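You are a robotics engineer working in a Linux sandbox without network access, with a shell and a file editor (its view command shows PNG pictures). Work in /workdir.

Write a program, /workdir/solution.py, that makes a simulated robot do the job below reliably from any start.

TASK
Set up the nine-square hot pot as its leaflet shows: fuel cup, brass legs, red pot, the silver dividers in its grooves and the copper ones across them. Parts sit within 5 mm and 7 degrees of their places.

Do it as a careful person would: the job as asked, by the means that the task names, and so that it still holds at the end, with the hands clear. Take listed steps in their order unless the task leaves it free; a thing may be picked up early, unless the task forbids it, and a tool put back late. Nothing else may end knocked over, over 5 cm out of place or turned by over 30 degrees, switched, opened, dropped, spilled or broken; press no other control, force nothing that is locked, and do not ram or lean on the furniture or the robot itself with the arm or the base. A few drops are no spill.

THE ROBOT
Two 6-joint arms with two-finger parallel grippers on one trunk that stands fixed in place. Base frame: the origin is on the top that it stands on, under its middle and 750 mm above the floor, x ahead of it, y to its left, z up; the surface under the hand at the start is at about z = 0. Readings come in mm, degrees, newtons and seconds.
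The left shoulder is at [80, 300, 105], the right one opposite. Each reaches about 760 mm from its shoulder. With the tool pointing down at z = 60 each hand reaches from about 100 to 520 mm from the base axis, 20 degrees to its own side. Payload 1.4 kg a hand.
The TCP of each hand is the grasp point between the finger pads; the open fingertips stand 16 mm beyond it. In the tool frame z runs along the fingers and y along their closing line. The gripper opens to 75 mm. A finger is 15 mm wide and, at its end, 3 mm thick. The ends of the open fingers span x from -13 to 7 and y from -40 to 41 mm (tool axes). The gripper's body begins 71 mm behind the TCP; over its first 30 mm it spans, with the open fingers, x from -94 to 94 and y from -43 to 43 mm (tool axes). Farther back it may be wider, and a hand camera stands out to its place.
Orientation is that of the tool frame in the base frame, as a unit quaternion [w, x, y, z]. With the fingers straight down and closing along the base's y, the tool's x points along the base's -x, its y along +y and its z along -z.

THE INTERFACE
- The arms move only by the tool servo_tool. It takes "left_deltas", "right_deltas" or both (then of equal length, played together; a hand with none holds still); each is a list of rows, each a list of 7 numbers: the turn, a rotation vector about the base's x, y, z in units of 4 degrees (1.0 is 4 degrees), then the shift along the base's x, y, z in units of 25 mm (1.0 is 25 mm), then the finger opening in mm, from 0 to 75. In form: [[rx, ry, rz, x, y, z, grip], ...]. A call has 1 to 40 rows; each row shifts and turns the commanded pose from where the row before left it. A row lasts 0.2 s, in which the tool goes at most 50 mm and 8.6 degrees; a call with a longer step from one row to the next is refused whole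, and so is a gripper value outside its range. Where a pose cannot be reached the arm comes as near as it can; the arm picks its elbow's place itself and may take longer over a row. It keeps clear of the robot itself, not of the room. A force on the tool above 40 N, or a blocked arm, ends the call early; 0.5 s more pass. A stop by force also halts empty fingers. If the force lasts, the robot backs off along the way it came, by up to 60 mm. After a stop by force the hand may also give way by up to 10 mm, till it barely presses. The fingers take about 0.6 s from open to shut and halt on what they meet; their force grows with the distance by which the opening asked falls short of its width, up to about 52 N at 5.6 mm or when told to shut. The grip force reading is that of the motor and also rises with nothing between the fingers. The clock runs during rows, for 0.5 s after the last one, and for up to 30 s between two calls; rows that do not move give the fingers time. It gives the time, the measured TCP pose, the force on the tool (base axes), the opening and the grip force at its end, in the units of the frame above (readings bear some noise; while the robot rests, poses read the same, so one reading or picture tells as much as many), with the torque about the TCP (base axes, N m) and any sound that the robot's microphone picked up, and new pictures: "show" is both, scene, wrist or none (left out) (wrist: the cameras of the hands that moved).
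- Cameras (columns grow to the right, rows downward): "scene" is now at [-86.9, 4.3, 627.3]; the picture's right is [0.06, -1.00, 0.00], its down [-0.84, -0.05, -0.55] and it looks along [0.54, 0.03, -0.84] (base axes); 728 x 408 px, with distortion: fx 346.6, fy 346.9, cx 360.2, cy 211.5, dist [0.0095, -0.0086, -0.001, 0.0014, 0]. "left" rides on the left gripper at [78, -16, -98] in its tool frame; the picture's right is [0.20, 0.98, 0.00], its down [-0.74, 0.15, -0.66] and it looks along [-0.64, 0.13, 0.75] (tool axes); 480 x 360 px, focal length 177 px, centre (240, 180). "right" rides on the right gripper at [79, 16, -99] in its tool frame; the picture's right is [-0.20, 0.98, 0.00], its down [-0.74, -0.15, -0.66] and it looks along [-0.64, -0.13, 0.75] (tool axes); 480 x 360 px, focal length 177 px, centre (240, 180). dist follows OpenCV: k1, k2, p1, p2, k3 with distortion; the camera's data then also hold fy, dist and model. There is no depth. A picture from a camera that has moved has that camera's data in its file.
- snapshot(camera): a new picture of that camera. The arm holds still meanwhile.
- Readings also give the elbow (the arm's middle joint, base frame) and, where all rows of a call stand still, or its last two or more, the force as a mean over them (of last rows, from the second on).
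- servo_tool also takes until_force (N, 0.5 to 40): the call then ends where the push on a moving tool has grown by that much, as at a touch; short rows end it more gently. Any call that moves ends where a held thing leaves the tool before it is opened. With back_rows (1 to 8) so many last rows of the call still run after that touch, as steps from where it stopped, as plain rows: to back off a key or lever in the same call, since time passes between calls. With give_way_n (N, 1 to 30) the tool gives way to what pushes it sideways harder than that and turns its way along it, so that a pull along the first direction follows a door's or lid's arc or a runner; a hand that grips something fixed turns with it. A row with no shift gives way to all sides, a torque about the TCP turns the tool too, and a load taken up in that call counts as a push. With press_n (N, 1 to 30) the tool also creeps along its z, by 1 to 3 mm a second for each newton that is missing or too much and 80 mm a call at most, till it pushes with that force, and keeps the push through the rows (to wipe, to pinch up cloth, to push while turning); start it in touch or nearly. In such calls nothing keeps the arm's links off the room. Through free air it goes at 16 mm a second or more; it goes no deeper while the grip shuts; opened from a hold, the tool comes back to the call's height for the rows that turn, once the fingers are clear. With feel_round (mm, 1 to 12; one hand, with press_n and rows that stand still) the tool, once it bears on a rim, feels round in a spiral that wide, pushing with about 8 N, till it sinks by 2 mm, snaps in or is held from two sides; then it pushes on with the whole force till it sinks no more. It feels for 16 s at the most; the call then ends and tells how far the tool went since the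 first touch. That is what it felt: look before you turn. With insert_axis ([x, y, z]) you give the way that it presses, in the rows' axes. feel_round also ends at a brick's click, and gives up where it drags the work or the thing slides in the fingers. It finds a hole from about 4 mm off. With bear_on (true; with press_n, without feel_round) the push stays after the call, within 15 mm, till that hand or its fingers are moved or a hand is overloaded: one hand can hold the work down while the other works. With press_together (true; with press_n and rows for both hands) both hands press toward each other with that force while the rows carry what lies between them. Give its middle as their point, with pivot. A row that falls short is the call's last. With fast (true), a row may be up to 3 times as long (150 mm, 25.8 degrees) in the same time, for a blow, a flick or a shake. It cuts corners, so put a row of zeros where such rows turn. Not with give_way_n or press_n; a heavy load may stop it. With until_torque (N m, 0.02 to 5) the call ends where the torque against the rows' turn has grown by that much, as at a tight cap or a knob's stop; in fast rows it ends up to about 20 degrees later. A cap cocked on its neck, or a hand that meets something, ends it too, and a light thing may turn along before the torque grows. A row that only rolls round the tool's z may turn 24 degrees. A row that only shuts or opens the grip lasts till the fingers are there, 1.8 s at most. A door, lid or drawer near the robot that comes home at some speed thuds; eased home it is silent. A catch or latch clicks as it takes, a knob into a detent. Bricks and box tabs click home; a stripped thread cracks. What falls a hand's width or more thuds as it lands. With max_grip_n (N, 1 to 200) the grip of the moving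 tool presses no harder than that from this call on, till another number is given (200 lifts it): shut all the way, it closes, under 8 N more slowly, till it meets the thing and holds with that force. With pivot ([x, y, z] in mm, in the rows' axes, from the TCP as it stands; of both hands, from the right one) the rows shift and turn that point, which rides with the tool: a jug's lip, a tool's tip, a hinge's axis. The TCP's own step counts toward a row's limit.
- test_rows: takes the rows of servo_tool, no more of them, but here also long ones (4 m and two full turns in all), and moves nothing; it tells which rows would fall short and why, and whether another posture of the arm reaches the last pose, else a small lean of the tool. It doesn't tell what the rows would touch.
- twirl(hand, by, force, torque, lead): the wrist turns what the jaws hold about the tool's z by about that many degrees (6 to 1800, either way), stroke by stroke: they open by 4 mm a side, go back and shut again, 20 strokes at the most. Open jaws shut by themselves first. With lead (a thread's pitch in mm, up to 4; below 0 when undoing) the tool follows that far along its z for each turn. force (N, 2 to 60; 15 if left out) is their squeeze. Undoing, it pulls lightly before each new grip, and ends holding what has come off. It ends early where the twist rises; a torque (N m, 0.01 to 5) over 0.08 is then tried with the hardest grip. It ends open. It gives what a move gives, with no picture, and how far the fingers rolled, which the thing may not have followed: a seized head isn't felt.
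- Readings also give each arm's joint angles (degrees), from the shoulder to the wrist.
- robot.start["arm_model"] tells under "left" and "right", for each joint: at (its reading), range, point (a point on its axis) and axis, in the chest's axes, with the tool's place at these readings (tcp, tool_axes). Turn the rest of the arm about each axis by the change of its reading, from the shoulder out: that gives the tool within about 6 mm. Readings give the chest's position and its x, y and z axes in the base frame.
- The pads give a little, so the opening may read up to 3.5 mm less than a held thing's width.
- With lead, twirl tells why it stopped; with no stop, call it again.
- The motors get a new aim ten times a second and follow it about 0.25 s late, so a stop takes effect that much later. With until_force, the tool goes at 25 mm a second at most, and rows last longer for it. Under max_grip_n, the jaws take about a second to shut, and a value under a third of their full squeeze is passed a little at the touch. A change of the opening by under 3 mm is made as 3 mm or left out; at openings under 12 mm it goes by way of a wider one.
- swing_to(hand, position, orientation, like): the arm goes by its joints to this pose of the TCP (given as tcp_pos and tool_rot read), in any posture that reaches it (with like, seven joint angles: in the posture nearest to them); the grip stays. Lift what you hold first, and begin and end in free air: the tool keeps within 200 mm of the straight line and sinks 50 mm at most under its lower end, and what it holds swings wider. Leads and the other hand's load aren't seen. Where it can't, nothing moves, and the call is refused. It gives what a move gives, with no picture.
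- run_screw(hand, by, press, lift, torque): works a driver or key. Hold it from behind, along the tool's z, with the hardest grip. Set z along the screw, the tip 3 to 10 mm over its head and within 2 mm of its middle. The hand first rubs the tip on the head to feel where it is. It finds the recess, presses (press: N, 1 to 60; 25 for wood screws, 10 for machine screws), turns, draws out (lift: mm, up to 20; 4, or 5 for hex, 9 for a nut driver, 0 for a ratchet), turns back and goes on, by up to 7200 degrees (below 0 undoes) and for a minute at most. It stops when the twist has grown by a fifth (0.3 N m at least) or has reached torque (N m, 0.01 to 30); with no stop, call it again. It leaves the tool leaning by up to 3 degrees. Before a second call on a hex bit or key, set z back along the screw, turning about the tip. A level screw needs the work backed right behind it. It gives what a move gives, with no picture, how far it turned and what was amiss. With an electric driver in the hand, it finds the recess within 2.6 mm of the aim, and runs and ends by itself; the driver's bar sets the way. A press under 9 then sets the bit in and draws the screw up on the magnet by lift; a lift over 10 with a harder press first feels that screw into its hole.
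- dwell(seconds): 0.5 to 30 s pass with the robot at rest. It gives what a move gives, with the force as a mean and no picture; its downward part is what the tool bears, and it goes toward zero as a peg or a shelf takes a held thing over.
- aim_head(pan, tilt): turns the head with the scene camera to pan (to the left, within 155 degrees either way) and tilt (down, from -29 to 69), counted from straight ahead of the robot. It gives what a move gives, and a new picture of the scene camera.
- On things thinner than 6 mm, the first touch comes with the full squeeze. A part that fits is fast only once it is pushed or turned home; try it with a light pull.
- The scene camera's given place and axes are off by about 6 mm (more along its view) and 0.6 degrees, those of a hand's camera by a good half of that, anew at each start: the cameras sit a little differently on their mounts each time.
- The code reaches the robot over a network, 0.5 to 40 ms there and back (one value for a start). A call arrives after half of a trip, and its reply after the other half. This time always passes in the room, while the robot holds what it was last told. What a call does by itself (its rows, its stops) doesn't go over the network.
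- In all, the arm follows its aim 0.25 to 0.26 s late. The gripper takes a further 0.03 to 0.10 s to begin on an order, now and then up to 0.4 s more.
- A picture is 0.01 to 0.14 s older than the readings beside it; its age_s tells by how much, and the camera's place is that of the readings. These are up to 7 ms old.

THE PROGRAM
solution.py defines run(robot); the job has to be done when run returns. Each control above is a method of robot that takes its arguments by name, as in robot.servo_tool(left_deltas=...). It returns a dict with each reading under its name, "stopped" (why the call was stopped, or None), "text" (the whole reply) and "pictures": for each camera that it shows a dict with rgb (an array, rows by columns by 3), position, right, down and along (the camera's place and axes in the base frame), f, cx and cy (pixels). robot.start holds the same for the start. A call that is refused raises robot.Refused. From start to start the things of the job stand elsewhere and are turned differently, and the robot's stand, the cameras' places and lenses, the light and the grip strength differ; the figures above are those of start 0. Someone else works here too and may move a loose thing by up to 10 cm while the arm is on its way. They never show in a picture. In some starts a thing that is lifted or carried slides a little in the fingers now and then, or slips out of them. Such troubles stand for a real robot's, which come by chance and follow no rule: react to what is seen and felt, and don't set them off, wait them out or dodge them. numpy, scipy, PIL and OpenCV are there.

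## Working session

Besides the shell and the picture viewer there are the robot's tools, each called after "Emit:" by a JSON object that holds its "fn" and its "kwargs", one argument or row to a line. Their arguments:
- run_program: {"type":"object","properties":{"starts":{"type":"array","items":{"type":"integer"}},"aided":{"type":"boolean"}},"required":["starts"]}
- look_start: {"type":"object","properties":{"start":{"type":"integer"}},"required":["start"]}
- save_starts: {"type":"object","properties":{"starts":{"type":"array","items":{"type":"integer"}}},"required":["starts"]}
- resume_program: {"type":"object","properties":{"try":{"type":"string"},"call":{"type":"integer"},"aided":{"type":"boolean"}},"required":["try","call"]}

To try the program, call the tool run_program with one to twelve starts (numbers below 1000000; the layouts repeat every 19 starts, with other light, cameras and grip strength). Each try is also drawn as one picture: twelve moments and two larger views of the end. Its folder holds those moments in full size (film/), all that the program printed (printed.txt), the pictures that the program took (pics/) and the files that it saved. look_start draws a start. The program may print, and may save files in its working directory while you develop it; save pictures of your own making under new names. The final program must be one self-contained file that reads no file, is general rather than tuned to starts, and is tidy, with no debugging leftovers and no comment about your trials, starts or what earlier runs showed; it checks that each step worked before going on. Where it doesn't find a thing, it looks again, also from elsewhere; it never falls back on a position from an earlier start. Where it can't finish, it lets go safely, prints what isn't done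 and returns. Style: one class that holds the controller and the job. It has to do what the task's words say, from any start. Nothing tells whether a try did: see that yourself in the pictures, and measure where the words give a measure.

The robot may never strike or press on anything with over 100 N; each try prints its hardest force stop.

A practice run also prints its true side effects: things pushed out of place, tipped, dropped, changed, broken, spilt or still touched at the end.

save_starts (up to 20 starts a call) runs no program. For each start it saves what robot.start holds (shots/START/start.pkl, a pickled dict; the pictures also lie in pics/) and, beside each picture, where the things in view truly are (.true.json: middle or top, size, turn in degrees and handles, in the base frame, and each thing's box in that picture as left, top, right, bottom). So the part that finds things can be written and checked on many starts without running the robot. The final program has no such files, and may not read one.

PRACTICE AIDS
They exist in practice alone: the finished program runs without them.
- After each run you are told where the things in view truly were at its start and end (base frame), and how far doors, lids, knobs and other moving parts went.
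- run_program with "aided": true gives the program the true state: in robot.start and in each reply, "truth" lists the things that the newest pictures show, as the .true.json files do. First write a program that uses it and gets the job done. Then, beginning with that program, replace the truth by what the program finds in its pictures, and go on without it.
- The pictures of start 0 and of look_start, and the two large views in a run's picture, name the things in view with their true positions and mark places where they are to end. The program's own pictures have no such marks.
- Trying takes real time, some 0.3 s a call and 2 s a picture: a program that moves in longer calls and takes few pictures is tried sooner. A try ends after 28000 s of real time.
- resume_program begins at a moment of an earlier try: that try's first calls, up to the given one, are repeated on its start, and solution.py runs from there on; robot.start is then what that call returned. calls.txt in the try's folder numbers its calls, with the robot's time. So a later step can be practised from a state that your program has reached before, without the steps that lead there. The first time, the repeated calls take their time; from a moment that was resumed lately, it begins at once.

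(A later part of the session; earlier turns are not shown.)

```bash
cd /workdir && ls && wc -l src/*.py && cat src/p1.py
```

```text
bak
dev
pics
runs
shots
solution.py
src
start0
  655 src/p1.py
  343 src/p2.py
  848 src/p3.py
 1846 total
"""Sets up the nine-square hot pot: fuel cup, brass legs, red pot, silver and copper dividers.

The arms' readings are too rough for the fits of this job, so every thing, camera and arm is a
frame in one Kalman filter, which is fed by fitting edge models of the things to the pictures.
Each part is planned, picked, measured in the hand, lined up over its seat, lowered by feel and
checked. Lengths are in mm and angles in degrees; a twist is a shift and a rotation vector (rad).
"""
import functools
import itertools
import math
from types import SimpleNamespace as Record

import cv2
import numpy as np
from scipy.ndimage import gaussian_filter1d
from scipy.spatial import ConvexHull
from scipy.spatial.distance import cdist
from scipy.spatial.transform import Rotation


# ---------------------------------------------------------------------------------- rigid motion

def pose(x=0.0, y=0.0, z=0.0, yaw=0.0, pitch=0.0, roll=0.0):
    a, b, c = math.radians(yaw), math.radians(pitch), math.radians(roll)
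    ca, sa, cb, sb, cc, sc = (f(v) for v in (a, b, c) for f in (math.cos, math.sin))
    return np.array([[ca * cb, ca * sb * sc - sa * cc, ca * sb * cc + sa * sc, x],
                     [sa * cb, sa * sb * sc + ca * cc, sa * sb * cc - ca * sc, y],
                     [-sb, cb * sc, cb * cc, z], [0, 0, 0, 1]])


def from_axes(position, axes):
    T = pose(*position)
    u, _, v = np.linalg.svd(np.transpose(axes))
    T[:3, :3] = u @ v
    return T


def from_twist(twist):
    T = np.eye(4)
    T[:3, :3] = cv2.Rodrigues(np.array(twist[3:], float))[0]
    T[:3, 3] = twist[:3]
    return T


def invert(T):
    result = np.eye(4)
    result[:3, :3] = T[:3, :3].T
    result[:3, 3] = -T[:3, 3] @ T[:3, :3]
    return result


def difference(A, B):
    """The shift and the turn, in the parent's axes, that take pose A to pose B."""
    turn = cv2.Rodrigues(B[:3, :3] @ A[:3, :3].T)[0].ravel()
    return np.concatenate([B[:3, 3] - A[:3, 3], turn])


def displaced(T, twist):
    """The pose shifted, and turned about its own origin, in the parent's axes."""
    result = from_twist(twist)
    result[:3, :3] = result[:3, :3] @ T[:3, :3]
    result[:3, 3] += T[:3, 3]
    return result


def size(twist):
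    """The length of a twist in mm and its angle in degrees."""
    return np.linalg.norm(twist[:3]), math.degrees(np.linalg.norm(twist[3:]))


def adjoint(T):
    result = np.zeros((6, 6))
    result[:3, :3] = result[3:, 3:] = T[:3, :3]
    result[:3, 3:] = np.cross(T[:3, 3], T[:3, :3].T).T
    return result


def apply(T, points):
    return points @ T[:3, :3].T + T[:3, 3]


def apply_each(poses, points):
    return points @ poses[:, :3, :3].transpose(0, 2, 1) + poses[:, None, :3, 3]


def jostled(poses, centre, shifts, turns):
    """Many poses, each shifted, and turned about a point that rides with it."""
    result = poses.copy()
    result[:, :3, :3] = Rotation.from_rotvec(turns).as_matrix() @ poses[:, :3, :3]
    result[:, :3, 3] += shifts + (poses - result)[:, :3, :3] @ centre
    return result


def raised(T, height):
    return pose(z=height) @ T


def backed(T, distance):
    """A tool's pose, drawn back along its fingers."""
    return T @ pose(z=-distance)


def spread(x, y, z, roll, pitch, yaw):
    """Standard deviations of a frame's twist, from mm and degrees."""
    return np.array([x, y, z, *np.radians([roll, pitch, yaw])])


# ------------------------------------------------------------------------------------- the robot

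SIDE = {'left': 1, 'right': -1}
OTHER = {'left': 'right', 'right': 'left'}
LOW = np.array([-148, -88, 26, -88, 2, -118.0])
HIGH = np.array([173, 118, 175, 88, 178, 118.0])
PARKED = np.array([-40, 0, 92, 78, 90, 0.0])
UPPER_ARM, FOREARM, FOREARM_BEND = 264.0, math.hypot(245, 60), math.degrees(math.atan2(60, 245))
DOWN = pose(pitch=180)
WRIST_TO_TOOL = DOWN @ pose(44, 0, 166.3)
FINGER_BALLS, GRIPPER_BALLS = 28, 42
MAST = np.array([[0, 0, 15, 60]] + [[-0.15 * z, 0, z, 32] for z in range(60, 600, 35)])


def links(hand, q):
    """Shoulder, elbow and wrist points, and the tool's pose, at the joint angles q."""
    s = SIDE[hand]
    shoulder = pose(60, 300 * s, 105, yaw=-s * q[0]) @ pose(20, pitch=q[1])
    elbow = shoulder @ pose(z=UPPER_ARM, pitch=q[2] - 90)
    wrist = elbow @ pose(245, 0, 60, pitch=q[3] - 90)
    tool = wrist @ pose(z=-74, roll=s * (q[4] - 90)) @ pose(yaw=s * q[5]) @ WRIST_TO_TOOL
    return shoulder[:3, 3], elbow[:3, 3], wrist[:3, 3], tool


def forward(hand, q):
    return links(hand, q)[3]


def joints(hand, T):
    """The joint angles for a tool pose; out of reach, the arm is stretched towards it."""
    s = SIDE[hand]
    W = pose(-60, -300 * s, -105) @ T @ invert(WRIST_TO_TOOL)
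    azimuth = math.degrees(math.atan2(W[1, 3], W[0, 3]))
    W = pose(yaw=-azimuth) @ W
    pitch = math.atan2(W[0, 2], W[2, 2])
    lean = -math.asin(max(-1.0, min(1.0, W[1, 2])))
    roll = math.atan2(W[1, 0], W[1, 1])
    u, v = W[0, 3] - 20 + 74 * math.sin(pitch), W[2, 3] + 74 * math.cos(pitch)
    cosine = (u * u + v * v - UPPER_ARM ** 2 - FOREARM ** 2) / (2 * UPPER_ARM * FOREARM)
    bend = math.acos(max(-1.0, min(1.0, cosine)))
    sag = math.atan2(FOREARM * math.sin(bend), UPPER_ARM + FOREARM * math.cos(bend))
    q1, q2 = math.degrees(math.atan2(u, v) - sag), math.degrees(bend) + FOREARM_BEND
    return np.array([-s * azimuth, q1, q2, math.degrees(pitch) + 180 - q1 - q2,
                     90 + s * math.degrees(lean), s * math.degrees(roll)])


def room(q):
    """Degrees left to the nearest joint limit."""
    return min((q - LOW).min(), (HIGH - q).min())


def camera_mount(hand):
    s = SIDE[hand]
    return from_axes([79, -16.4 * s, -99.55],
                     [[.2028 * s, .9792, 0], [-.7382, .1528 * s, -.657], [-.6433, .1333 * s, .7538]])


def hand_balls(hand, opening):
    """Balls (x, y, z, radius) in the tool frame that cover fingers, body and camera."""
    finger = [(4, 12, 3), (-4, 12, 3), (3, 3, 4), (-11, 2, 4), (2, -9, 5), (-21, -9, 5),
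              (-1, -22, 8), (-32, -21, 6), (-3, -38, 11), (-44, -35, 7), (-6, -56, 14),
              (-34, -54, 14), (-60, -51, 9), (-78, -65, 13)]
    balls = [(x, s * (opening / 2 + r), z, r) for x, z, r in finger for s in (1, -1)]
    balls += [(x, y, -92, 25) for x in (-76, -44, -12) for y in (-26, 0, 26)]
    balls += [(-84, y, -84, 18) for y in (-36, 36)]
    balls += [(x, -14 * SIDE[hand], z, r) for x, z, r in ((22, -108, 18), (52, -112, 18), (87, -108, 27))]
    balls += [(-44, 0, -128, 40), (-44, 0, -166, 42)]
    return np.array(balls, float)


# ---------------------------------------------------------------------------------------- shapes

def circle(radius, z, sides):
    angle = np.linspace(0, 2 * np.pi, sides + 1)
    radius *= 1 + (np.pi / sides) ** 2 / 3
    return np.c_[radius * np.cos(angle), radius * np.sin(angle), np.full(sides + 1, z)]


def rectangle(x0, x1, y0, y1, z):
    return np.array([[x0, y0, z], [x1, y0, z], [x1, y1, z], [x0, y1, z], [x0, y0, z]], float)


def lattice(xs, ys):
    return np.array([(x, y, 0) for x in xs for y in ys], float)


def sectors(loops):
    """The convex pieces of a ring whose cross-section runs through the given loops."""
    return [np.concatenate([loop[i:i + 2] for loop in loops]) for i in range(len(loops[0]) - 1)]


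def pieces(lines, length=9.0):
    """Polylines cut into short straight pieces, as an array of end-point pairs."""
    result = []
    for line in lines:
        for a, b in zip(np.array(line, float), np.array(line[1:], float)):
            stops = np.linspace(a, b, max(1, round(np.linalg.norm(b - a) / length)) + 1)
            result += zip(stops, stops[1:])
    return np.array(result).reshape(-1, 2, 3)


def thinned(items, count):
    return items[::math.ceil(len(items) / count)]


def wrapping(points, count=90):
    """Spots strewn evenly over the convex hull of some points, and its normals there."""
    hull = ConvexHull(points)
    a, b, c = points[hull.simplices.T]
    areas = np.cumsum(np.linalg.norm(np.cross(b - a, c - a), axis=1))
    face = np.searchsorted(areas, (np.arange(count) + 0.5) / count * areas[-1])
    u, v = (np.arange(count)[:, None] * step % 1 for step in (0.7549, 0.5698))
    u, v = np.where(u + v > 1, [1 - u, 1 - v], [u, v])
    return a[face] + u * (b - a)[face] + v * (c - a)[face], hull.equations[face, :3]


def shape(lines, solids, **skin):
    """A model: edge pieces and coloured points to be seen, and convex solids that hide and obstruct."""
    hulls = [ConvexHull(points).equations for points in solids]
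    hulls = [hull[np.unique(hull.round(2), axis=0, return_index=True)[1]] for hull in hulls]
    faces = max(map(len, hulls))
    corners = np.concatenate(solids)
    centre = (corners.min(0) + corners.max(0)) / 2
    return Record(edges=pieces(lines), skin=skin, solids=solids, centre=centre,
                  planes=np.array([np.resize(hull, (faces, 4)) for hull in hulls]),
                  radius=np.linalg.norm(corners - centre, axis=1).max())


def flat_shape(outline, polygons, thickness, colour):
    def faces(points):
        return [np.array([(x, s * thickness / 2, z) for x, z in points]) for s in (1, -1)]

    front, back = faces(outline + outline[:1])
    inside = [spot for spot in itertools.product(range(-84, 85, 12), range(4, 92, 11))
              if cv2.pointPolygonTest(np.array(outline, 'f4'), spot, True) > 2.5]
    return shape([front, back, *zip(front[1:], back[1:])], [np.concatenate(faces(p)) for p in polygons],
                 **({colour: np.concatenate(faces(inside))} if colour else {}))


def plate_shape():
    disc = [circle(103, z, 64) for z in (12, 0)]
    ring = [(34.4, 12), (34.4, 21), (31.4, 21), (28.9, 18), (28.9, 12)]
    lines = disc + [circle(r, z, 24) for r, z in ring]
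    solids = [np.r_[circle(103, 0, 16), circle(103, 12, 16)] * [.99, .99, 1]]
    solids += sectors([circle(r, z, 12) for r, z in ring])
    socket = [(51, 96.2, 9, 12), (51, 96.2, 9, 27), (54.2, 93.2, 5.8, 27), (56.1, 91.1, 3.8, 24),
              (56.1, 91.1, 3.8, 12)]
    for yaw in (45, 135, 225, 315):
        loops = [apply(pose(yaw=yaw), rectangle(a, b, -w, w, z)) for a, b, w, z in socket]
        lines += loops[:4] + list(zip(loops[0][1:], loops[1][1:]))
        solids += sectors(loops)
    return shape(lines, solids, dark=np.r_[circle(45, 12, 12), circle(98, 12, 20)])


def cup_shape():
    wall = [(28, 0), (28, 38), (25.8, 38), (25.8, 34.8)]
    solids = sectors([circle(r, z, 12) for r, z in wall[:3] + [(25.8, 0)]])
    solids.append(np.r_[circle(25.8, 0, 12), circle(25.8, 34.8, 12)])
    return shape([circle(r, z, 24) for r, z in wall], solids, blue=np.r_[circle(9, 35, 6), circle(20, 35, 12)])


def pot_shape():
    wall = [(100.6, 5), (100.6, 64), (96.4, 64), (94.5, 6)]
    lines = [circle(r, z, 64) for r, z in wall]
    solids = sectors([circle(r, z, 32) for r, z in wall[:3] + [(96.4, 5)]])
    solids.append(np.r_[circle(96, 0, 16), circle(96, 6, 16)])
    for end in (1, -1):
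        handle = np.array([[97, 26.3, 58], [131.2, 20.5, 58], [131.2, -20.5, 58], [97, -26.3, 58]])
        handle = np.r_[handle, handle - [0, 0, 9]] * [end, 1, 1]
        lines += [handle[:4], handle[4:]]
        solids.append(handle)
        for side, (out, lip, inner) in itertools.product((1, -1), ((26.6, 28.7, 30.9), (39, 36.9, 34.7))):
            front = np.array([[79.5, out, 6], [79.5, out, 48], [79.5, lip, 48], [79.5, inner, 44.8],
                              [79.5, inner, 6]])
            back = np.c_[np.sqrt(96.4 ** 2 - front[:, 1] ** 2), front[:, 1:]]
            front, back = front * [end, side, 1], back * [end, side, 1]
            lines += [front[:2], front[3:], back[:2]] + [[front[i], back[i]] for i in (0, 1, 3)]
            solids.append(np.r_[front, back])
    return shape(lines, solids, red=np.r_[circle(101, 20, 24), circle(101, 42, 24)],
                 dark=lattice((-125, -110, 110, 125), (-15, 0, 15)) + [0, 0, 58])


def leg_shape():
    o = [(-17, 0), (17, 0), (17, 19), (39, 64), (39, 92), (35, 92), (28.3, 82), (28.3, 76), (-31.5, 76),
         (-17, 18)]
    polygons = [o[:3] + o[9:], o[2:4] + [(39, 76)] + o[8:], [(39, 75), *o[4:7], (28.3, 75)]]
    return flat_shape(o, polygons, 7, 'brass')


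def divider_shape(slots_up):
    o = [(-88, 0), (88, 0), (88, 47.5), (85.5, 52)]
    for x in (GRID, -GRID):
        o += [(x + 5, 52), (x + 2.1, 46.5), (x + 2.1, 26), (x - 2.1, 26), (x - 2.1, 46.5), (x - 5, 52)]
    o += [(-85.5, 52), (-88, 47.5)]
    polygons = [o[:2] + [(88, 26), (-88, 26)]]
    polygons += [teeth + [(teeth[0][0], 25), (teeth[-1][0], 25)] for teeth in (o[2:6], o[8:12], o[14:])]
    outline, *polygons = [[(x, z if slots_up else 52 - z) for x, z in p] for p in [o] + polygons]
    return flat_shape(outline, polygons, 3, None if slots_up else 'red')


def rack_shape():
    lines = [rectangle(-95, 95, -114.5, 114.5, z) for z in (0, 8)]
    solids = [np.concatenate(lines)]
    slots = [(-94, 2.1), (-59, 2.1), (-24, 2.1), (11, 2.1), (51.5, 4), (94.5, 4)]
    sides = [-112] + [y + s * w for y, w in slots for s in (-1, 1)] + [112]
    for a, b in zip(sides[::2], sides[1::2]):
        top = rectangle(-93, 93, a + 1.9 * (a > -112), b - 1.9 * (b < 112), 22)
        waist = rectangle(-93, 93, a, b, 19)
        lines += [top] + [edge for edge in (waist[:2], waist[2:4]) if abs(edge[0, 1]) < 112]
        solids.append(np.r_[top, waist, rectangle(-93, 93, a, b, 8)])
    tops = lattice(range(-88, 89, 22), (-107, -85, -68, -50, -33, -15, 2, 20, 40, 62, 84, 107))
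    return shape(lines, solids, blue=tops + [0, 0, 22])


def gripper_shape(hand, opening):
    """The fingers' edges as the hand's own camera sees them, and what hides its view."""
    tip_in, tip_out, knee = (7.16, -.6, 12.09), (7.05, 2.85, 13.23), (7.52, 7.31, -13.48)
    bulge, root, heel = (6.79, 23.81, -50.96), (7.22, 3.63, -57.01), (-4.96, -.47, 11.57)
    ends = {-SIDE[hand]: [(7.14, 25.84, -62.86), (8.47, 4.43, -63.52)], SIDE[hand]: [(6.39, 23.87, -71.49)]}
    wedge = [tip_in, tip_out, knee, bulge, heel, (-5, 3, 12), (7, 0, -72), (7, 27, -72), (-88, 0, -72),
             (-88, 27, -72)]
    lines, solids = [], [np.r_[rectangle(-88, 9, -50, 50, -105), rectangle(-88, 9, -50, 50, -63)]]
    for s, end in ends.items():
        inner = [root, tip_in] + [heel, (-49.7, 2.17, -37.4)] * (opening > 30)
        outer, inner, solid = [(np.array(points) + [0, opening / 2, 0]) * [1, s, 1]
                               for points in ([tip_out, knee, bulge] + end, inner, wedge)]
        lines += [outer, inner]
        solids.append(solid)
    return shape(lines, solids)


# ---------------------------------------------------------------------------------- the hot pot

def from_above(x, y, z, yaw, tilt):
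    """A tool pose on a part, fingers down; with a tilt above zero the camera dips."""
    return pose(x, y, z, yaw=yaw, pitch=-tilt) @ pose(-4) @ DOWN


def grasp(T, width, opening, slide, cost=0.0, tilt=None, press=0):
< truncated lines 360-378 >
...width, yaw, spots):
    """Grasps across the width of a flat part that lies on its side."""
    depths = [(20 - thickness / 2, 5, 4), (12 - thickness / 2, 0, 3)]
    return [grasp(pose(x, 0, z, roll=side) @ from_above(0, 0, height, yaw + flip, tilt), width, width + 18,
                  (3, .6, 2, 2, 4, 1.5), cost + extra + (tilt / 15) ** 2, press=press)
            for x, z, cost in spots for side in (90, -90) for flip in (0, 180)
            for height, press, extra in depths for tilt in (-25, -12, 0, 12, 25)]


def part(model, grasps, heavy=False, **facts):
    """A kind of part, with those of the grasps in which it stays clear of the gripper's body."""
    body = hand_balls('left', 0)[FINGER_BALLS:]
    points = model.edges[:, 0]
    return Record(shape=model, wrapping=wrapping(points), heavy=heavy, **facts, grasps=[
        g for g in grasps if (cdist(points, apply(g.pose, body[:, :3])) - body[:, 3]).min() > 4])


GRID = 32.9
DIVIDER_GRASPS = (
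    face_grasps(3, 16, [(x, 36, abs(x) / 25) for x in (0, 10, -10, 24, -24, 40, -40, 54, -54, 78, -78)],
                [(x, z, 3) for x, z in ((74, 26), (-74, 26), (40, 16), (-40, 16))])
    + edge_grasps(3, 52, 0, [(0, 26, 0), (56, 26, 2), (-56, 26, 2)]))
DIVIDER = dict(base='pot', squeeze=200, sunk=14, hover=65, turns=(0, 180), play=spread(1, .4, .3, .7, .3, .3))
KINDS = {
    'cup': part(
        cup_shape(),
        [grasp(from_above(0, 0, z, yaw, tilt), 56, 75, (2, .5, 3, 1, 3, .5), cost, tilt if z == 30 else None)
         for z, cost, tilts in ((30, 0, range(5, 60, 10)), (19, 2, range(60, 331, 30)), (10, 2, (150, 180, 210)))
         for yaw in range(0, 360, 20) for tilt in tilts],
        base='plate', seats=[pose(z=12)], turns=range(0, 360, 10), squeeze=25, sunk=0, hover=18, entry=9,
        play=spread(.6, .6, .2, .2, .2, .1)),
    'leg': part(
        leg_shape(),
        face_grasps(7, 26, [(0, 58, 0), (0, 46, 1)], [(x, z, 2) for x, z in ((0, 12), (26, 64), (-16, 64))])
        + edge_grasps(7, 34, 90, [(0, 9, 0)]),
        base='plate', seats=[pose(yaw=yaw) @ pose(73.5, 0, 12) for yaw in (45, 135, 225, 315)], turns=(0,),
        squeeze=200, sunk=14, hover=24, entry=15, play=spread(.4, .3, .2, 1.2, .7, .5)),
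    'pot': part(
        pot_shape(),
        [grasp(pose(yaw=around) @ from_above(0, 98.5, 45, yaw, tilt), 4.2, 28, (4, .7, 3, 1.5, 3, 3), 0, tilt)
         for around in range(0, 360, 10) if abs((around + 90) % 180 - 90) <= 50
         for yaw in (0, 180) for tilt in range(0, 41, 10)],
        base='plate', seats=[pose(z=88)], turns=(0, 90, 180, 270), squeeze=200, sunk=0, hover=26, entry=16,
        heavy=True, play=spread(.7, .7, .3, .2, .2, 1)),
    'silver': part(divider_shape(True), DIVIDER_GRASPS, seats=[pose(0, y, 6) for y in (GRID, -GRID)],
                   entry=42, **DIVIDER),
    'copper': part(divider_shape(False), DIVIDER_GRASPS, seats=[pose(x, 0, 6, yaw=90) for x in (GRID, -GRID)],
                   entry=58, **DIVIDER),
}
SHAPES = {'plate': plate_shape(), 'rack': rack_shape(), **{k: spec.shape for k, spec in KINDS.items()}}
RACKED = {'silver 1': (0, -94), 'silver 2': (0, -59), 'copper 1': (0, -24), 'copper 2': (0, 11),
          'leg 1': (-50, 51.5), 'leg 2': (42, 51.5), 'leg 3': (-50, 94.5), 'leg 4': (42, 94.5)}

# For the things on the table: a circle of edge (radius, height), a disc of colour (colour, radius,
# height), and the turn after which the thing looks the same again.
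LOOKS = {'plate': Record(rim=(103, 12), disc=('dark', 95, 12), period=90),
         'pot': Record(rim=(98.5, 64), disc=None, period=180),
         'cup': Record(rim=(26, 37), disc=('blue', 22, 35), period=1),
         'rack': Record(rim=None, disc=('gaudy', 105, 35), period=360)}

# The mean and the spread of the tints of the metals, and of what they may lie on.
TINTS = {'leg': ((.27, .72, -.4), (.08, .22, .5)), 'copper': ((.45, .33, -.6), (.13, .18, .5)),
         'silver': ((0, .04, -.3), (.07, .1, .4)), 'rack': ((-.19, -.22, -.2), (.08, .07, .5)),
         'plate': ((.01, .03, -.9), (.05, .06, .3)), 'table': ((.15, .28, .15), (.05, .06, .35)),
         'enamel': ((.05, .17, 0), (.04, .05, .4)), 'paint': ((.75, .33, -.1), (.2, .08, .3))}


def changed(record, **fields):
    return Record(**{**vars(record), **fields})


def kind_of(name):
    return name.split()[0]


def gaps_between(hand, grasps, others):
    """The gaps between a hand in each of some grasps and the other hand in each of some others."""
    def balls(side, g):
        local = hand_balls(side, g.opening)
        return np.c_[apply(g.pose, local[:, :3]), local[:, 3]]

    theirs = np.concatenate([balls(OTHER[hand], g) for g in others])
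    gaps = [(cdist(own[:, :3], theirs[:, :3]) - own[:, 3:]).min(0) - theirs[:, 3]
            for own in (balls(hand, g) for g in grasps)]
    return np.reshape(gaps, (len(grasps), len(others), -1)).min(2)


def tightness(gap, least, ample):
    """The cost of having less than ample room."""
    return np.where(gap > least, 5 * np.square(np.maximum(ample - gap, 0) / (ample - least)), np.inf)


def cheapest(options, extra):
    """The option with the least cost, once its extra cost is added; None if all are endless."""
    best = None
    for option in sorted(options, key=lambda option: option.cost):
        if option.cost >= (best.cost if best else np.inf):
            break
        option.cost += extra(option)
        if option.cost < (best.cost if best else np.inf):
            best = option
    return best


# -------------------------------------------------------------------------------------- pictures

def project(view, points):
    """Pixels of points that are given in the camera's frame."""
    depth = np.maximum(points[..., 2], 1)
    x, y = points[..., 0] / depth, points[..., 1] / depth
    k1, k2, p1, p2 = view.distortion
    r = np.minimum(x * x + y * y, 3)
    k = 1 + k1 * r + k2 * r * r
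    bent = np.stack([x * k + 2 * p1 * x * y + p2 * (r + 2 * x * x),
                     y * k + 2 * p2 * x * y + p1 * (r + 2 * y * y)], -1)
    return bent * view.focal + view.centre


def hidden(points, eye, model, margin):
    """Which points the model's solids, grown by the margin, hide from the eye (all in its frame)."""
    rays = eye - points
    along = np.clip(((model.centre - points) * rays).sum(1) / (rays * rays).sum(1), 0, 1)
    result = np.linalg.norm(points + along[:, None] * rays - model.centre, axis=1) < model.radius + 3
    normals, offsets = model.planes[..., :3], model.planes[..., 3] - margin
    a = np.tensordot(points[result], normals, (1, 2)) + offsets
    b = normals @ eye + offsets
    cut = a / np.where(np.abs(a - b) < 1e-9, 1e-9, a - b)
    enter = np.where(a > 0, np.where(b > 0, 2, cut), 0).max(2)
    leave = np.where((b > 0) & (a <= 0), cut, 1).min(2)
    result[result] = (enter < leave).any(1)
    return result


def scan(view, T, edges, reach, power=1):
    """Samples the picture across edge pieces of a thing at pose T in the camera's frame.

    Gives the offsets sampled (px), each piece's contrast at them, its weight, and how far it
    moves across itself for a twist of the thing. A power above 1 undoes the picture's gamma,
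    which would move blurred edges towards their dark side.
    """
    ends = project(view, apply(T, edges))
    along = ends[:, 1] - ends[:, 0]
    length = np.linalg.norm(along, axis=1) + 1e-9
    normal = along[:, ::-1] * [-1, 1] / length[:, None]
    offsets = np.arange(-reach - 1, reach + 1.01, 0.5)
    grid = (ends.mean(1)[:, None, None] + along[:, None, None] * np.linspace(-.4, .4, 7)[:, None, None]
            + normal[:, None, None] * offsets[:, None])
    samples = cv2.remap(view.image, grid.astype('f4').reshape(len(edges), -1, 2), None, cv2.INTER_CUBIC,
                        borderMode=cv2.BORDER_REPLICATE).reshape(len(edges), 7, -1, 3).mean(1)
    level = samples.mean(1, keepdims=True)
    samples = (samples / level) ** power * level / power
    contrast = np.linalg.norm(samples[:, 2:] - samples[:, :-2], axis=2)
    middle = edges.mean(1)
    seen = apply(T, middle)
    moved = project(view, seen[:, None] + 0.01 * T[:3, :3].T) - project(view, seen)[:, None]
    slope = (moved * normal[:, None]).sum(2) / 0.01
    return offsets[1:-1], contrast, np.minimum(length / 8, 1), np.c_[slope, np.cross(middle, slope)]


def nearest_edges(offsets, contrast, floor, width):
    """For each piece, the offset of the likeliest peak of contrast and how far to trust it."""
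    a, b, c = contrast[:, :-2], contrast[:, 1:-1], contrast[:, 2:]
    peak = (b > a) & (b >= c) & (b > floor)
    place = np.where(peak, offsets[1:-1] + 0.25 * (a - c) / np.minimum(a - 2 * b + c, -1e-6), 0)
    trust = peak * b / (b + 2 * floor) * np.exp(-0.5 * (place / width) ** 2)
    best = np.arange(len(trust)), trust.argmax(1)
    return place[best], trust[best]


def edge_maps(view, thin=False):
    """For eight directions, how clearly an edge of that direction runs near (or through) each pixel."""
    image = cv2.GaussianBlur(view.image, (0, 0), 0.8)
    gx, gy = (cv2.Sobel(image, cv2.CV_32F, *order) / 8 for order in ((1, 0), (0, 1)))
    strength = np.sqrt((gx * gx + gy * gy).sum(2))
    across = np.arctan2(2 * (gx * gy).sum(2), (gx * gx - gy * gy).sum(2)) / 2
    maps = np.array([strength / (strength + view.floor) * np.sin(across - k * np.pi / 8) ** 8
                     for k in range(8)], 'f4')
    if thin:
        y, x = np.indices(strength.shape, 'f4')
        for s in (1, -1):
            maps *= strength >= cv2.remap(strength, x + s * np.cos(across), y + s * np.sin(across), cv2.INTER_LINEAR)
        return maps * (strength > 0.3 * view.floor)
    maps = blurred(maps, 1.2)
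    return maps - maps.mean(0)


def blurred(maps, width):
    return np.array([cv2.GaussianBlur(single, (0, 0), width) for single in maps])


def tints(rgb):
    """For each pixel, the logarithms of red over green, of green over blue, and of its brightness."""
    r, g, b = cv2.GaussianBlur(rgb.astype('f4') + 6, (0, 0), 0.8).transpose(2, 0, 1)
    return np.log([r / g, g / b, np.maximum(r, b) / np.median(r)])


def colour_maps(rgb):
    """How much each pixel looks blue, brass, red (or copper), any of these, and dark."""
    redder, greener, brighter = tints(rgb)
    maps = {'blue': (-redder - greener - 0.05) / 0.3, 'red': (redder - 0.35) / 0.2,
            'brass': (greener - np.abs(redder - 0.2) - 0.4) / 0.25}
    maps.update(gaudy=np.max(list(maps.values()), 0), dark=(0.85 - np.exp(brighter)) / 0.3)
    return {colour: np.clip(values, 0, 1) for colour, values in maps.items()}


def metal_map(rgb, kind):
    """How much each pixel's colour speaks for or against the metal of a part, from -1 to 1."""
    values = np.moveaxis(tints(rgb), 0, -1)
    chance = {name: np.exp(-0.5 * np.square((values - mean) / sigma).sum(2)) / np.prod(sigma) + 0.3
              for name, (mean, sigma) in TINTS.items()}
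    return np.clip(0.4 * np.log(chance.pop(kind) / np.max(list(chance.values()), 0)), -1, 1)


def sample(image, pixels, *index):
    """The image's values at the pixels, and zero outside of it."""
    x, y = np.rint(pixels[..., 0]).astype(int), np.rint(pixels[..., 1]).astype(int)
    inside = (x >= 0) & (y >= 0) & (x < image.shape[-1]) & (y < image.shape[-2])
    return image[(*index, y * inside, x * inside)] * inside


def directions(ends):
    """Which of the eight directions each edge piece has, given the pixels of its ends."""
    along = ends[..., 1, :] - ends[..., 0, :]
    return np.rint(np.arctan2(along[..., 1], along[..., 0]) * 8 / np.pi).astype(int) % 8


def edge_strength(maps, ends):
    return sample(maps, ends.mean(-2), directions(ends))


def edge_score(view, maps, camera, edges, places):
    """How well edge pieces match the picture when shifted to each of the places."""
    return edge_strength(maps, project(view, apply(invert(camera), edges + places[:, None, None]))).mean(1)


def colour_score(view, camera, skin, places):
    """How well coloured points match the picture when shifted to each of the places."""
    back = invert(camera)
    scores = [sample(view.colours[colour], project(view, apply(back, points + places[:, None]))).mean(1)
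              for colour, points in skin.items() if len(points)]
    return np.mean(scores, 0) if scores else np.zeros(len(places))


def cells(points):
    """The pixels of points on a map of the table that has 2 mm to a pixel."""
    return (points[..., :2] + [100, 700]) / 2


def skyline(heights, eye):
    """For each cell of a map of heights, the height above which a point there is seen from the eye."""
    (x, y), result = cells(eye), np.zeros_like(heights)
    for t in np.arange(0.01, 0.6, 0.004):
        nearer = cv2.warpAffine(heights, np.array([[1 - t, 0, t * x], [0, 1 - t, t * y]]), heights.shape[::-1],
                                flags=cv2.WARP_INVERSE_MAP | cv2.INTER_NEAREST)
        result = np.maximum(result, (nearer - t * eye[2]) / (1 - t))
    return result


@functools.cache
def aspects(kind):
    """Some edge pieces of a part, directions all around it, and which piece shows from which direction."""
    model, count = SHAPES[kind], np.arange(300)
    edges, height = thinned(model.edges, 170), (count + 0.5) / 150 - 1
    around = np.c_[np.cos(2.4 * count), np.sin(2.4 * count)] * np.sqrt(1 - height ** 2)[:, None]
    sides = np.c_[around, height]
    return edges, sides, ~np.array([hidden(edges.mean(1), model.centre + 300 * side, model, -0.3) for side in sides])


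def resemblance(clues, kind, poses, blur):
    """How well a part, at each of many poses, fills the telling pixels of pictures and fits their edges."""
    (edges, sides, shows), (spots, normals) = aspects(kind), KINDS[kind].wrapping
    some = slice(None, None, 3 if blur > 2 else 1)
    spots, normals = apply_each(poses, spots), normals @ poses[:, :3, :3].transpose(0, 2, 1)
    ends = apply_each(poses, edges[some].reshape(-1, 3)).reshape(len(poses), -1, 2, 3)
    score = 0
    for clue in clues:
        spot_shows, edge_shows = (points[..., 2] > sample(clue.skyline, cells(points)) - 2
                                  for points in (spots, ends.mean(2)))
        rays = clue.camera[:3, 3] - spots
        edge_shows &= shows[:, some][((rays.mean(1)[:, None] @ poses[:, :3, :3])[:, 0] @ sides.T).argmax(1)]
        facing = np.maximum((rays * normals).sum(2), 0) / np.linalg.norm(rays, axis=2)
        filled = sample(clue.telling, project(clue.view, apply(invert(clue.camera), spots))) * facing
        seen = apply(invert(clue.camera), ends)
        pixels = project(clue.view, seen)
        length = np.linalg.norm(pixels[:, :, 0] - pixels[:, :, 1], axis=2) * seen[:, :, 0, 2] / clue.view.focal[0]
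        outlined = edge_strength(clue.edges[blur], pixels) * np.clip(length / 9, 0, 1.5)
        distinct = np.minimum(0.25 + 5 * facing.mean(1), 1)
        score += 2 * (filled * spot_shows).mean(1) + 4 * (outlined * edge_shows).mean(1) * distinct
    return score / math.sqrt(len(clues))
```

```bash
cd /workdir && sed -n 355,382p src/p1.py && cat src/p2.py
```

```text
def face_grasps(thickness, opening, seating, others):
    """Grasps on the faces of a flat part, at spots (x, z, cost) that can seat it and at others."""
    def at(x, z, cost, yaw, tilt, seats):
        return grasp(from_above(x, 0, z, yaw, tilt), thickness, opening, (2, .15, 2, .3, 2.5, .3), cost,
                     tilt if seats and tilt >= -15 else None)

    return ([at(*spot, yaw, tilt, True) for spot in seating for yaw in (0, 180) for tilt in range(-40, 61, 5)]
            + [at(*spot, yaw, tilt, False) for spot in others for yaw in (0, 180) for tilt in range(0, 360, 15)])


def edge_grasps(thickness, width, yaw, spots):
    """Grasps across the width of a flat part that lies on its side."""
    depths = [(20 - thickness / 2, 5, 4), (12 - thickness / 2, 0, 3)]
    return [grasp(pose(x, 0, z, roll=side) @ from_above(0, 0, height, yaw + flip, tilt), width, width + 18,
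                  (3, .6, 2, 2, 4, 1.5), cost + extra + (tilt / 15) ** 2, press=press)
            for x, z, cost in spots for side in (90, -90) for flip in (0, 180)
            for height, press, extra in depths for tilt in (-25, -12, 0, 12, 25)]


def part(model, grasps, heavy=False, **facts):
    """A kind of part, with those of the grasps in which it stays clear of the gripper's body."""
    body = hand_balls('left', 0)[FINGER_BALLS:]
    points = model.edges[:, 0]
    return Record(shape=model, wrapping=wrapping(points), heavy=heavy, **facts, grasps=[
        g for g in grasps if (cdist(points, apply(g.pose, body[:, :3])) - body[:, 3]).min() > 4])


GRID = 32.9
# --------------------------------------------------------------------------------------- the job

STANDING = spread(40, 40, .15, .05, .05, 6)
ARM_PLAY = spread(.6, .6, .5, .12, .12, .15)
IMAGE_JITTER = spread(.1, .1, .1, .03, .03, .03)
NUDGED = spread(8, 8, 0, 0, 0, 4)
UNSETTLED = spread(3, 3, 3, 3, 3, 3)
UNSEATED = spread(3, 3, 4, 1, 3, 2)
JOLTED = spread(2, .3, 0, 2.5, 0, .3)
GOOD_FIT, SHARP_FIT = 0.6, 0.88
CLUTTER = 65
HEAD_TILT = 58
LONGEST_ROW = 49, 8.4
STAND_OFF = 62
HAND_OVER_COST = 12
LOAD_SAG = spread(3, 3, 3, 1.5, 1.5, .5)
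LITTLE_SEEN = 12
MOST_TROUBLES, MOST_FUMBLES = 20, 3
NOWHERE = pose(z=-1000)


class HotPot:
    """The controller (estimation, planning, motion) and the job. Trouble raises RuntimeError."""

    def __init__(self, robot):
        self.robot = robot
        self.reading = robot.start
        self.goal = {hand: self.read_pose(hand) for hand in SIDE}
        self.command = dict(self.goal)
        self.opening = {hand: min(75.0, self.reading[f'{hand}_gripper_width']) for hand in SIDE}
        self.held = dict.fromkeys(SIDE)
        self.grasp = dict.fromkeys(SIDE)
        self.seated = {}
        self.lost = {}
        self.loose = set()
        self.plan, self.failures, self.fumbles = None, [], 0
        self.surveyed, self.backdrop = False, None
        self.bounds = 560, 1000, -1000
        self.turn_costs = {}
        self.shares = {camera: [SHARP_FIT] for camera in ('scene', *SIDE)}
        self.random = np.random.default_rng(0)
        self.frames = {}
        self.state, self.covariance = np.zeros(0), np.zeros((0, 0))
        for hand in SIDE:
            self.attach(f'{hand} base', None, pose(60, 300 * SIDE[hand]), spread(4, 4, 3, .4, .4, .1))
            self.attach(f'{hand} joints', f'{hand} base', None, np.radians([1.2, 1.2, 1.2, 2.2, 1.5, 2.5]))
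            self.attach(f'{hand} sag', f'{hand} joints', pose(), np.zeros(6))
            self.attach(hand, f'{hand} sag', pose(), ARM_PLAY)
            self.attach(f'{hand} camera', hand, camera_mount(hand), spread(3, 2.2, 3, .25, .25, .25))
        self.attach('scene camera', None, pose(), np.zeros(6))
        for name in LOOKS:
            self.attach(name, None, NOWHERE, STANDING)
        for name, (x, y) in RACKED.items():
            self.attach(name, 'rack', pose(x, y, 8), spread(1.5, .3, .1, 1, .1, .2))

    # ---- frames and their uncertainty

    def attach(self, name, parent, rest, sigma):
        """Sets a frame anew, at the given pose in its parent and with the given uncertainty."""
        if name in self.frames:
            slot = self.frames[name].slot
        else:
            slot = slice(len(self.state), len(self.state) + 6)
            self.state, self.covariance = np.pad(self.state, (0, 6)), np.pad(self.covariance, (0, 6))
        self.frames[name] = Record(parent=parent, rest=rest, slot=slot)
        self.state[slot] = self.covariance[slot] = self.covariance[:, slot] = 0
        self.loosen(name, sigma)

    def loosen(self, name, sigma, axes=np.eye(4)):
        """Adds to a frame's uncertainty, given in the axes of a pose in that frame."""
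        slot, root = self.frames[name].slot, adjoint(axes) * sigma
        self.covariance[slot, slot] += root @ root.T

    def local(self, name):
        """A frame's pose in its parent."""
        frame = self.frames[name]
        if frame.rest is not None:
            return frame.rest @ from_twist(self.state[frame.slot])
        hand = kind_of(name)
        q = self.read_joints(hand) + np.degrees(self.state[frame.slot])
        return invert(self.frames[frame.parent].rest) @ forward(hand, q)

    def where(self, name):
        return pose() if name is None else self.where(self.frames[name].parent) @ self.local(name)

    def sensitivity(self, name):
        """The frame's twist in the base frame for each change of the state."""
        if name is None:
            return np.zeros((6, len(self.state)))
        frame = self.frames[name]
        result = self.sensitivity(frame.parent)
        result[:, frame.slot] = adjoint(self.where(name))
        if frame.rest is None:
            hand = kind_of(name)
            q = self.read_joints(hand) + np.degrees(self.state[frame.slot])
            back = invert(forward(hand, q))
            nudged = [difference(pose(), back @ forward(hand, q + step)) for step in np.eye(6) * 0.05]
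            result[:, frame.slot] = result[:, frame.slot] @ np.transpose(nudged) / math.radians(0.05)
        return result

    def things(self):
        return [name for name in self.frames if kind_of(name) in SHAPES]

    def read_pose(self, hand):
        w, *axis = self.reading[f'{hand}_tool_rot']
        sine = np.linalg.norm(axis) + 1e-12
        return from_twist([*self.reading[f'{hand}_tcp_pos'], *np.multiply(axis, 2 * math.atan2(sine, w) / sine)])

    def read_joints(self, hand):
        return joints(hand, self.read_pose(hand))

    def read_push(self, hand):
        """The upward force on the tool."""
        return self.reading.get(f'{hand}_mean force', self.reading[f'{hand}_ft_force'])[2]

    def read_width(self, hand):
        return self.reading[f'{hand}_gripper_width']

    def arm_errors(self, hand):
        """What is known of an arm's errors: at its base, in its joints and at its tool."""
        base = self.local(f'{hand} base') @ invert(self.frames[f'{hand} base'].rest)
        offsets = np.degrees(self.state[self.frames[f'{hand} joints'].slot])
        return base, offsets, self.local(f'{hand} sag') @ self.local(hand)

    def motors(self, hand, T):
        """The joint readings at which the tool is truly at T."""
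        base, offsets, tip = self.arm_errors(hand)
        return joints(hand, invert(base) @ T @ invert(tip)) - offsets

    def tool_at(self, hand, q):
        base, offsets, tip = self.arm_errors(hand)
        return base @ forward(hand, q + offsets) @ tip

    # ---- seeing

    def make_view(self, camera, picture):
        image = np.sqrt(picture['rgb'].astype('f4') + 6)
        smooth = cv2.blur(image, (1, 3))
        grain = np.median(np.linalg.norm(smooth[:, 1:] - smooth[:, :-1], axis=2))
        return Record(camera=camera, rgb=picture['rgb'], image=image, floor=max(0.15, 1.5 * grain),
                      colours=colour_maps(picture['rgb']),
                      focal=np.array([picture['f'], picture.get('fy', picture['f'])]),
                      centre=np.array([picture['cx'], picture['cy']]) - 0.5,
                      distortion=picture.get('dist', np.zeros(4))[:4])

    def snapshot(self, camera):
        return self.make_view(camera, self.robot.snapshot(camera=camera)['pictures'][camera])

    def aim_head(self, pan, tilt):
        self.reading, self.backdrop = self.robot.aim_head(pan=pan, tilt=tilt), None
        picture = self.reading['pictures']['scene']
        axes = [picture[key] for key in ('right', 'down', 'along')]
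        self.attach('scene camera', None, from_axes(picture['position'], axes), spread(4, 4, 7, .5, .5, .5))
        return self.make_view('scene', picture)

    def features(self, name):
        """A thing's edge pieces and coloured points; the rack's include those of the parts in it."""
        model = SHAPES[kind_of(name)]
        edges, skin = model.edges, dict(model.skin)
        for part in self.things():
            if name == 'rack' == self.frames[part].parent:
                model, T = SHAPES[kind_of(part)], self.local(part)
                edges = np.r_[edges, apply(T, model.edges)]
                for colour, points in model.skin.items():
                    skin[colour] = np.r_[skin.get(colour, points[:0]), apply(T, points)]
        return edges, skin

    def unhidden(self, view, points, hiders):
        """Which points the camera sees past the hiders and the arms, and at which pixels."""
        camera = self.where(f'{view.camera} camera')
        eye, seen = camera[:3, 3], apply(invert(camera), points)
        pixels = project(view, seen)
        clear = (seen[:, 2] > 20) & (pixels > 3).all(1) & (pixels < np.array(view.rgb.shape[1::-1]) - 4).all(1)
        hiders = [(SHAPES[kind_of(name)], self.where(name), -0.3) for name in hiders]
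        for hand in SIDE:
            if hand == view.camera:
                hiders.append((gripper_shape(hand, self.read_width(hand)), self.where(hand), 0.5))
                continue
            balls = self.balls_now(hand)
            rays = points - eye
            along = np.clip(rays @ (balls[:, :3] - eye).T / (rays * rays).sum(1)[:, None], 0, 1)
            miss = np.linalg.norm(eye + along[..., None] * rays[:, None] - balls[:, :3], axis=2)
            clear &= (miss > balls[:, 3]).all(1)
        for model, place, margin in hiders:
            back = invert(place)
            clear[clear] = ~hidden(apply(back, points[clear]), apply(back, eye), model, margin)
        return clear, pixels

    def visible(self, view, name, hiders):
        """Those of a thing's features that the camera should see."""
        T, (edges, skin) = self.where(name), self.features(name)
        points = np.tensordot([[.8, .2], [.2, .8]], edges, (1, 1)).reshape(-1, 3)
        clear, pixels = self.unhidden(view, apply(T, points), hiders)
        first, second = pixels.reshape(2, -1, 2)
        edges = edges[clear.reshape(2, -1).all(0) & (np.linalg.norm(first - second, axis=1) > 1)]
        return edges, {colour: points[self.unhidden(view, apply(T, points), hiders)[0]]
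                       for colour, points in skin.items()}

    def fit(self, view, name, reach=14, edges=None):
        """Updates the filter by fitting a thing's edges to a picture; tells how well they match."""
        camera = f'{view.camera} camera'
        self.attach('lens', camera, pose(), IMAGE_JITTER)
        start, chosen = self.state.copy(), edges
        for stage, width in enumerate((reach, min(reach, 4), 1.5, 1.8, 1.2, 0.9, 0.7, 0.7)):
            place = self.where(name)
            if edges is None and stage in (0, 2, 4):
                chosen = self.visible(view, name, self.things())[0]
            if len(chosen) < 6:
                self.state = start
                return Record(share=0.0, surprise=0.0, evidence=0.0)
            T = invert(self.where('lens')) @ place
            J = adjoint(invert(place)) @ (self.sensitivity(name) - self.sensitivity('lens'))
            prior = J @ self.covariance @ J.T
            inverse, mean = np.linalg.inv(prior), J @ (start - self.state)
            if stage < 3:
                twist = self.feel_about(view, T, chosen, mean, prior, width)
            else:
                offsets, contrast, weight, slope = scan(view, T, chosen, 4, power=3)
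                miss, trust = nearest_edges(offsets, contrast, view.floor, width)
                gain = trust * weight
                gain /= 0.25 * max(1.0, gain.sum() / 25)
                information = slope.T @ (slope * gain[:, None])
                twist = np.linalg.solve(information + inverse, slope.T @ (gain * miss) + inverse @ mean)
            update = self.covariance @ J.T @ inverse
            self.state = start + update @ (twist - mean)
        self.covariance = self.covariance - update @ (prior - np.linalg.inv(information + inverse)) @ update.T
        self.covariance = (self.covariance + self.covariance.T) / 2
        matched = (trust > 0) & (np.abs(miss) < 0.8)
        surprise = math.sqrt((twist - mean) @ inverse @ (twist - mean))
        return Record(share=np.average(matched, weights=weight), surprise=surprise,
                      evidence=weight @ (trust - 0.3) - 0.2 * surprise ** 2)

    def feel_about(self, view, T, edges, mean, prior, width):
        """Searches the likely twists, to some px either way, for the one that matches best."""
        offsets, contrast, weight, slope = scan(view, T, edges, round(2.5 * width) + 2)
        root = np.linalg.cholesky(prior)
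        slope = slope @ root
        moves = slope.T @ slope / len(slope)
        if np.trace(moves) < (width / 3) ** 2:
            return np.zeros(6)
        response = contrast / (contrast + 3 * view.floor) * weight[:, None]
        blur = max(1.2, width / 3)
        response = gaussian_filter1d(response, blur) - 0.6 * gaussian_filter1d(response, 4 * blur)
        centre, cloud = np.zeros(6), np.linalg.inv(np.eye(6) / 2 + moves / width ** 2)
        mean = np.linalg.solve(root, mean)
        for _ in range(7):
            tries = self.random.multivariate_normal(centre, cloud, 1200)
            column = np.clip(np.rint((tries @ slope.T - offsets[0]) * 2).astype(int), 0, len(offsets) - 1)
            score = response[np.arange(len(slope)), column].sum(1) * min(1, 60 / weight.sum())
            best = tries[np.argsort(0.08 * np.square(tries - mean).sum(1) - score)[:50]]
            centre, cloud = best.mean(0), 1.5 * np.cov(best.T)
        return root @ centre

    def in_sight(self, view, name):
        """Whether enough of a thing should show in a picture to measure it."""
        T = invert(self.where(f'{view.camera} camera')) @ self.where(name)
        ends = project(view, apply(T, self.visible(view, name, self.things())[0]))
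        return np.minimum(np.linalg.norm(ends[:, 0] - ends[:, 1], axis=1) / 8, 1).sum() > LITTLE_SEEN

    def memory(self):
        return self.state.copy(), self.covariance.copy(), dict(self.frames)

    def recall(self, memory):
        self.state, self.covariance, self.frames = memory[0].copy(), memory[1].copy(), dict(memory[2])

    def convincing(self, view, match):
        """Whether a fit is a good one, by the measure of what that camera usually gives."""
        usual = np.median(self.shares[view.camera])
        return match.share >= GOOD_FIT * min(1, usual / SHARP_FIT) and match.surprise < 5

    def see(self, view, name, *doubt, reach=14):
        """Measures a thing in a picture, with some added doubt; keeps the result only if it convinces."""
        before = self.memory()
        if doubt:
            self.loosen(*doubt)
        match = self.fit(view, name, reach)
        if self.convincing(view, match):
            self.shares[view.camera].append(match.share)
            return True
        self.recall(before)
        return False

    def search(self, view, name):
        """Looks for a thing that stands anywhere on the table."""
        looks, camera, maps = LOOKS[name], self.where(f'{view.camera} camera'), edge_maps(view)
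        places = lattice(range(110, 580, 4), range(-520, 521, 4))
        score = np.zeros(len(places))
        if looks.rim:
            rim = pieces([circle(*looks.rim, 32)], 30)
            score += 3 * np.concatenate([edge_score(view, maps, camera, rim, chunk)
                                         for chunk in np.array_split(places, 8)])
        if looks.disc:
            colour, radius, height = looks.disc
            for scale, factor in ((0.4, 0.4), (0.8, 0.6), (1.6, -0.6)):
                score += factor * colour_score(view, camera, {colour: circle(scale * radius, height, 12)}, places)
        before, guesses, old = self.memory(), [], self.where(name)
        heading = math.degrees(math.atan2(old[1, 0], old[0, 0]))
        turn = min(looks.period, 180 if self.surveyed else 360) // 2
        for _ in range(3):
            centre = places[score.argmax()]
            score[np.linalg.norm(places - centre, axis=1) < (40 if looks.rim else 90)] = -9
            guess, yaws = pose(*centre, heading), range(-turn, turn + 1, 3)
            if not looks.rim:
                guess = self.best_pose(view, maps, name, guess, yaws[::2], range(-90, 91, 9), 0)[1]
                yaws = range(-9, 10, 2)
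            guesses.append(self.best_pose(view, maps, name, guess, yaws, range(-8, 9, 2), 3))
        self.attach(name, None, max(guesses, key=lambda guess: guess[0])[1], STANDING)
        if self.see(view, name, reach=2):
            return True
        self.recall(before)
        return False

    def best_pose(self, view, maps, name, T, yaws, steps, edge_weight):
        """Of the poses turned and shifted from T, the one that matches a picture best, with its score."""
        camera = self.where(f'{view.camera} camera')
        places = T[:3, 3] + lattice(steps, steps)
        family = [other for other in self.things() if self.frames[other].parent == name] + [name]
        best = -9, T
        for count, yaw in enumerate(yaws):
            turned = pose(yaw=yaw) @ pose(*-T[:3, 3]) @ T
            if count % 4 == 0:
                self.attach(name, None, pose(*T[:3, 3]) @ turned, STANDING)
                edges, skin = self.visible(view, name, family)
            score = colour_score(view, camera, {c: apply(turned, points) for c, points in skin.items()}, places)
            if edge_weight and len(edges):
                score += edge_weight * edge_score(view, maps, camera, apply(turned, edges), places)
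            if score.max() > best[0]:
                best = score.max(), pose(*places[score.argmax()]) @ turned
        return best

    # ---- planning

    def arm_balls(self, hand, q, carried):
        """Balls (x, y, z, radius) over an arm at the joint readings q, the carried ones first."""
        base, offsets, tip = self.arm_errors(hand)
        shoulder, elbow, wrist, tool = links(hand, q + offsets)
        arm = np.r_[np.linspace(shoulder, elbow, 6), np.linspace(elbow, wrist, 6)[1:]]
        centres = apply(base, np.r_[apply(tool @ tip, carried[:, :3]), arm])
        return np.c_[centres, np.r_[carried[:, 3], [45] * 5, 58, [42] * 5]]

    def balls_now(self, hand):
        return self.arm_balls(hand, self.read_joints(hand), hand_balls(hand, self.read_width(hand)))
```

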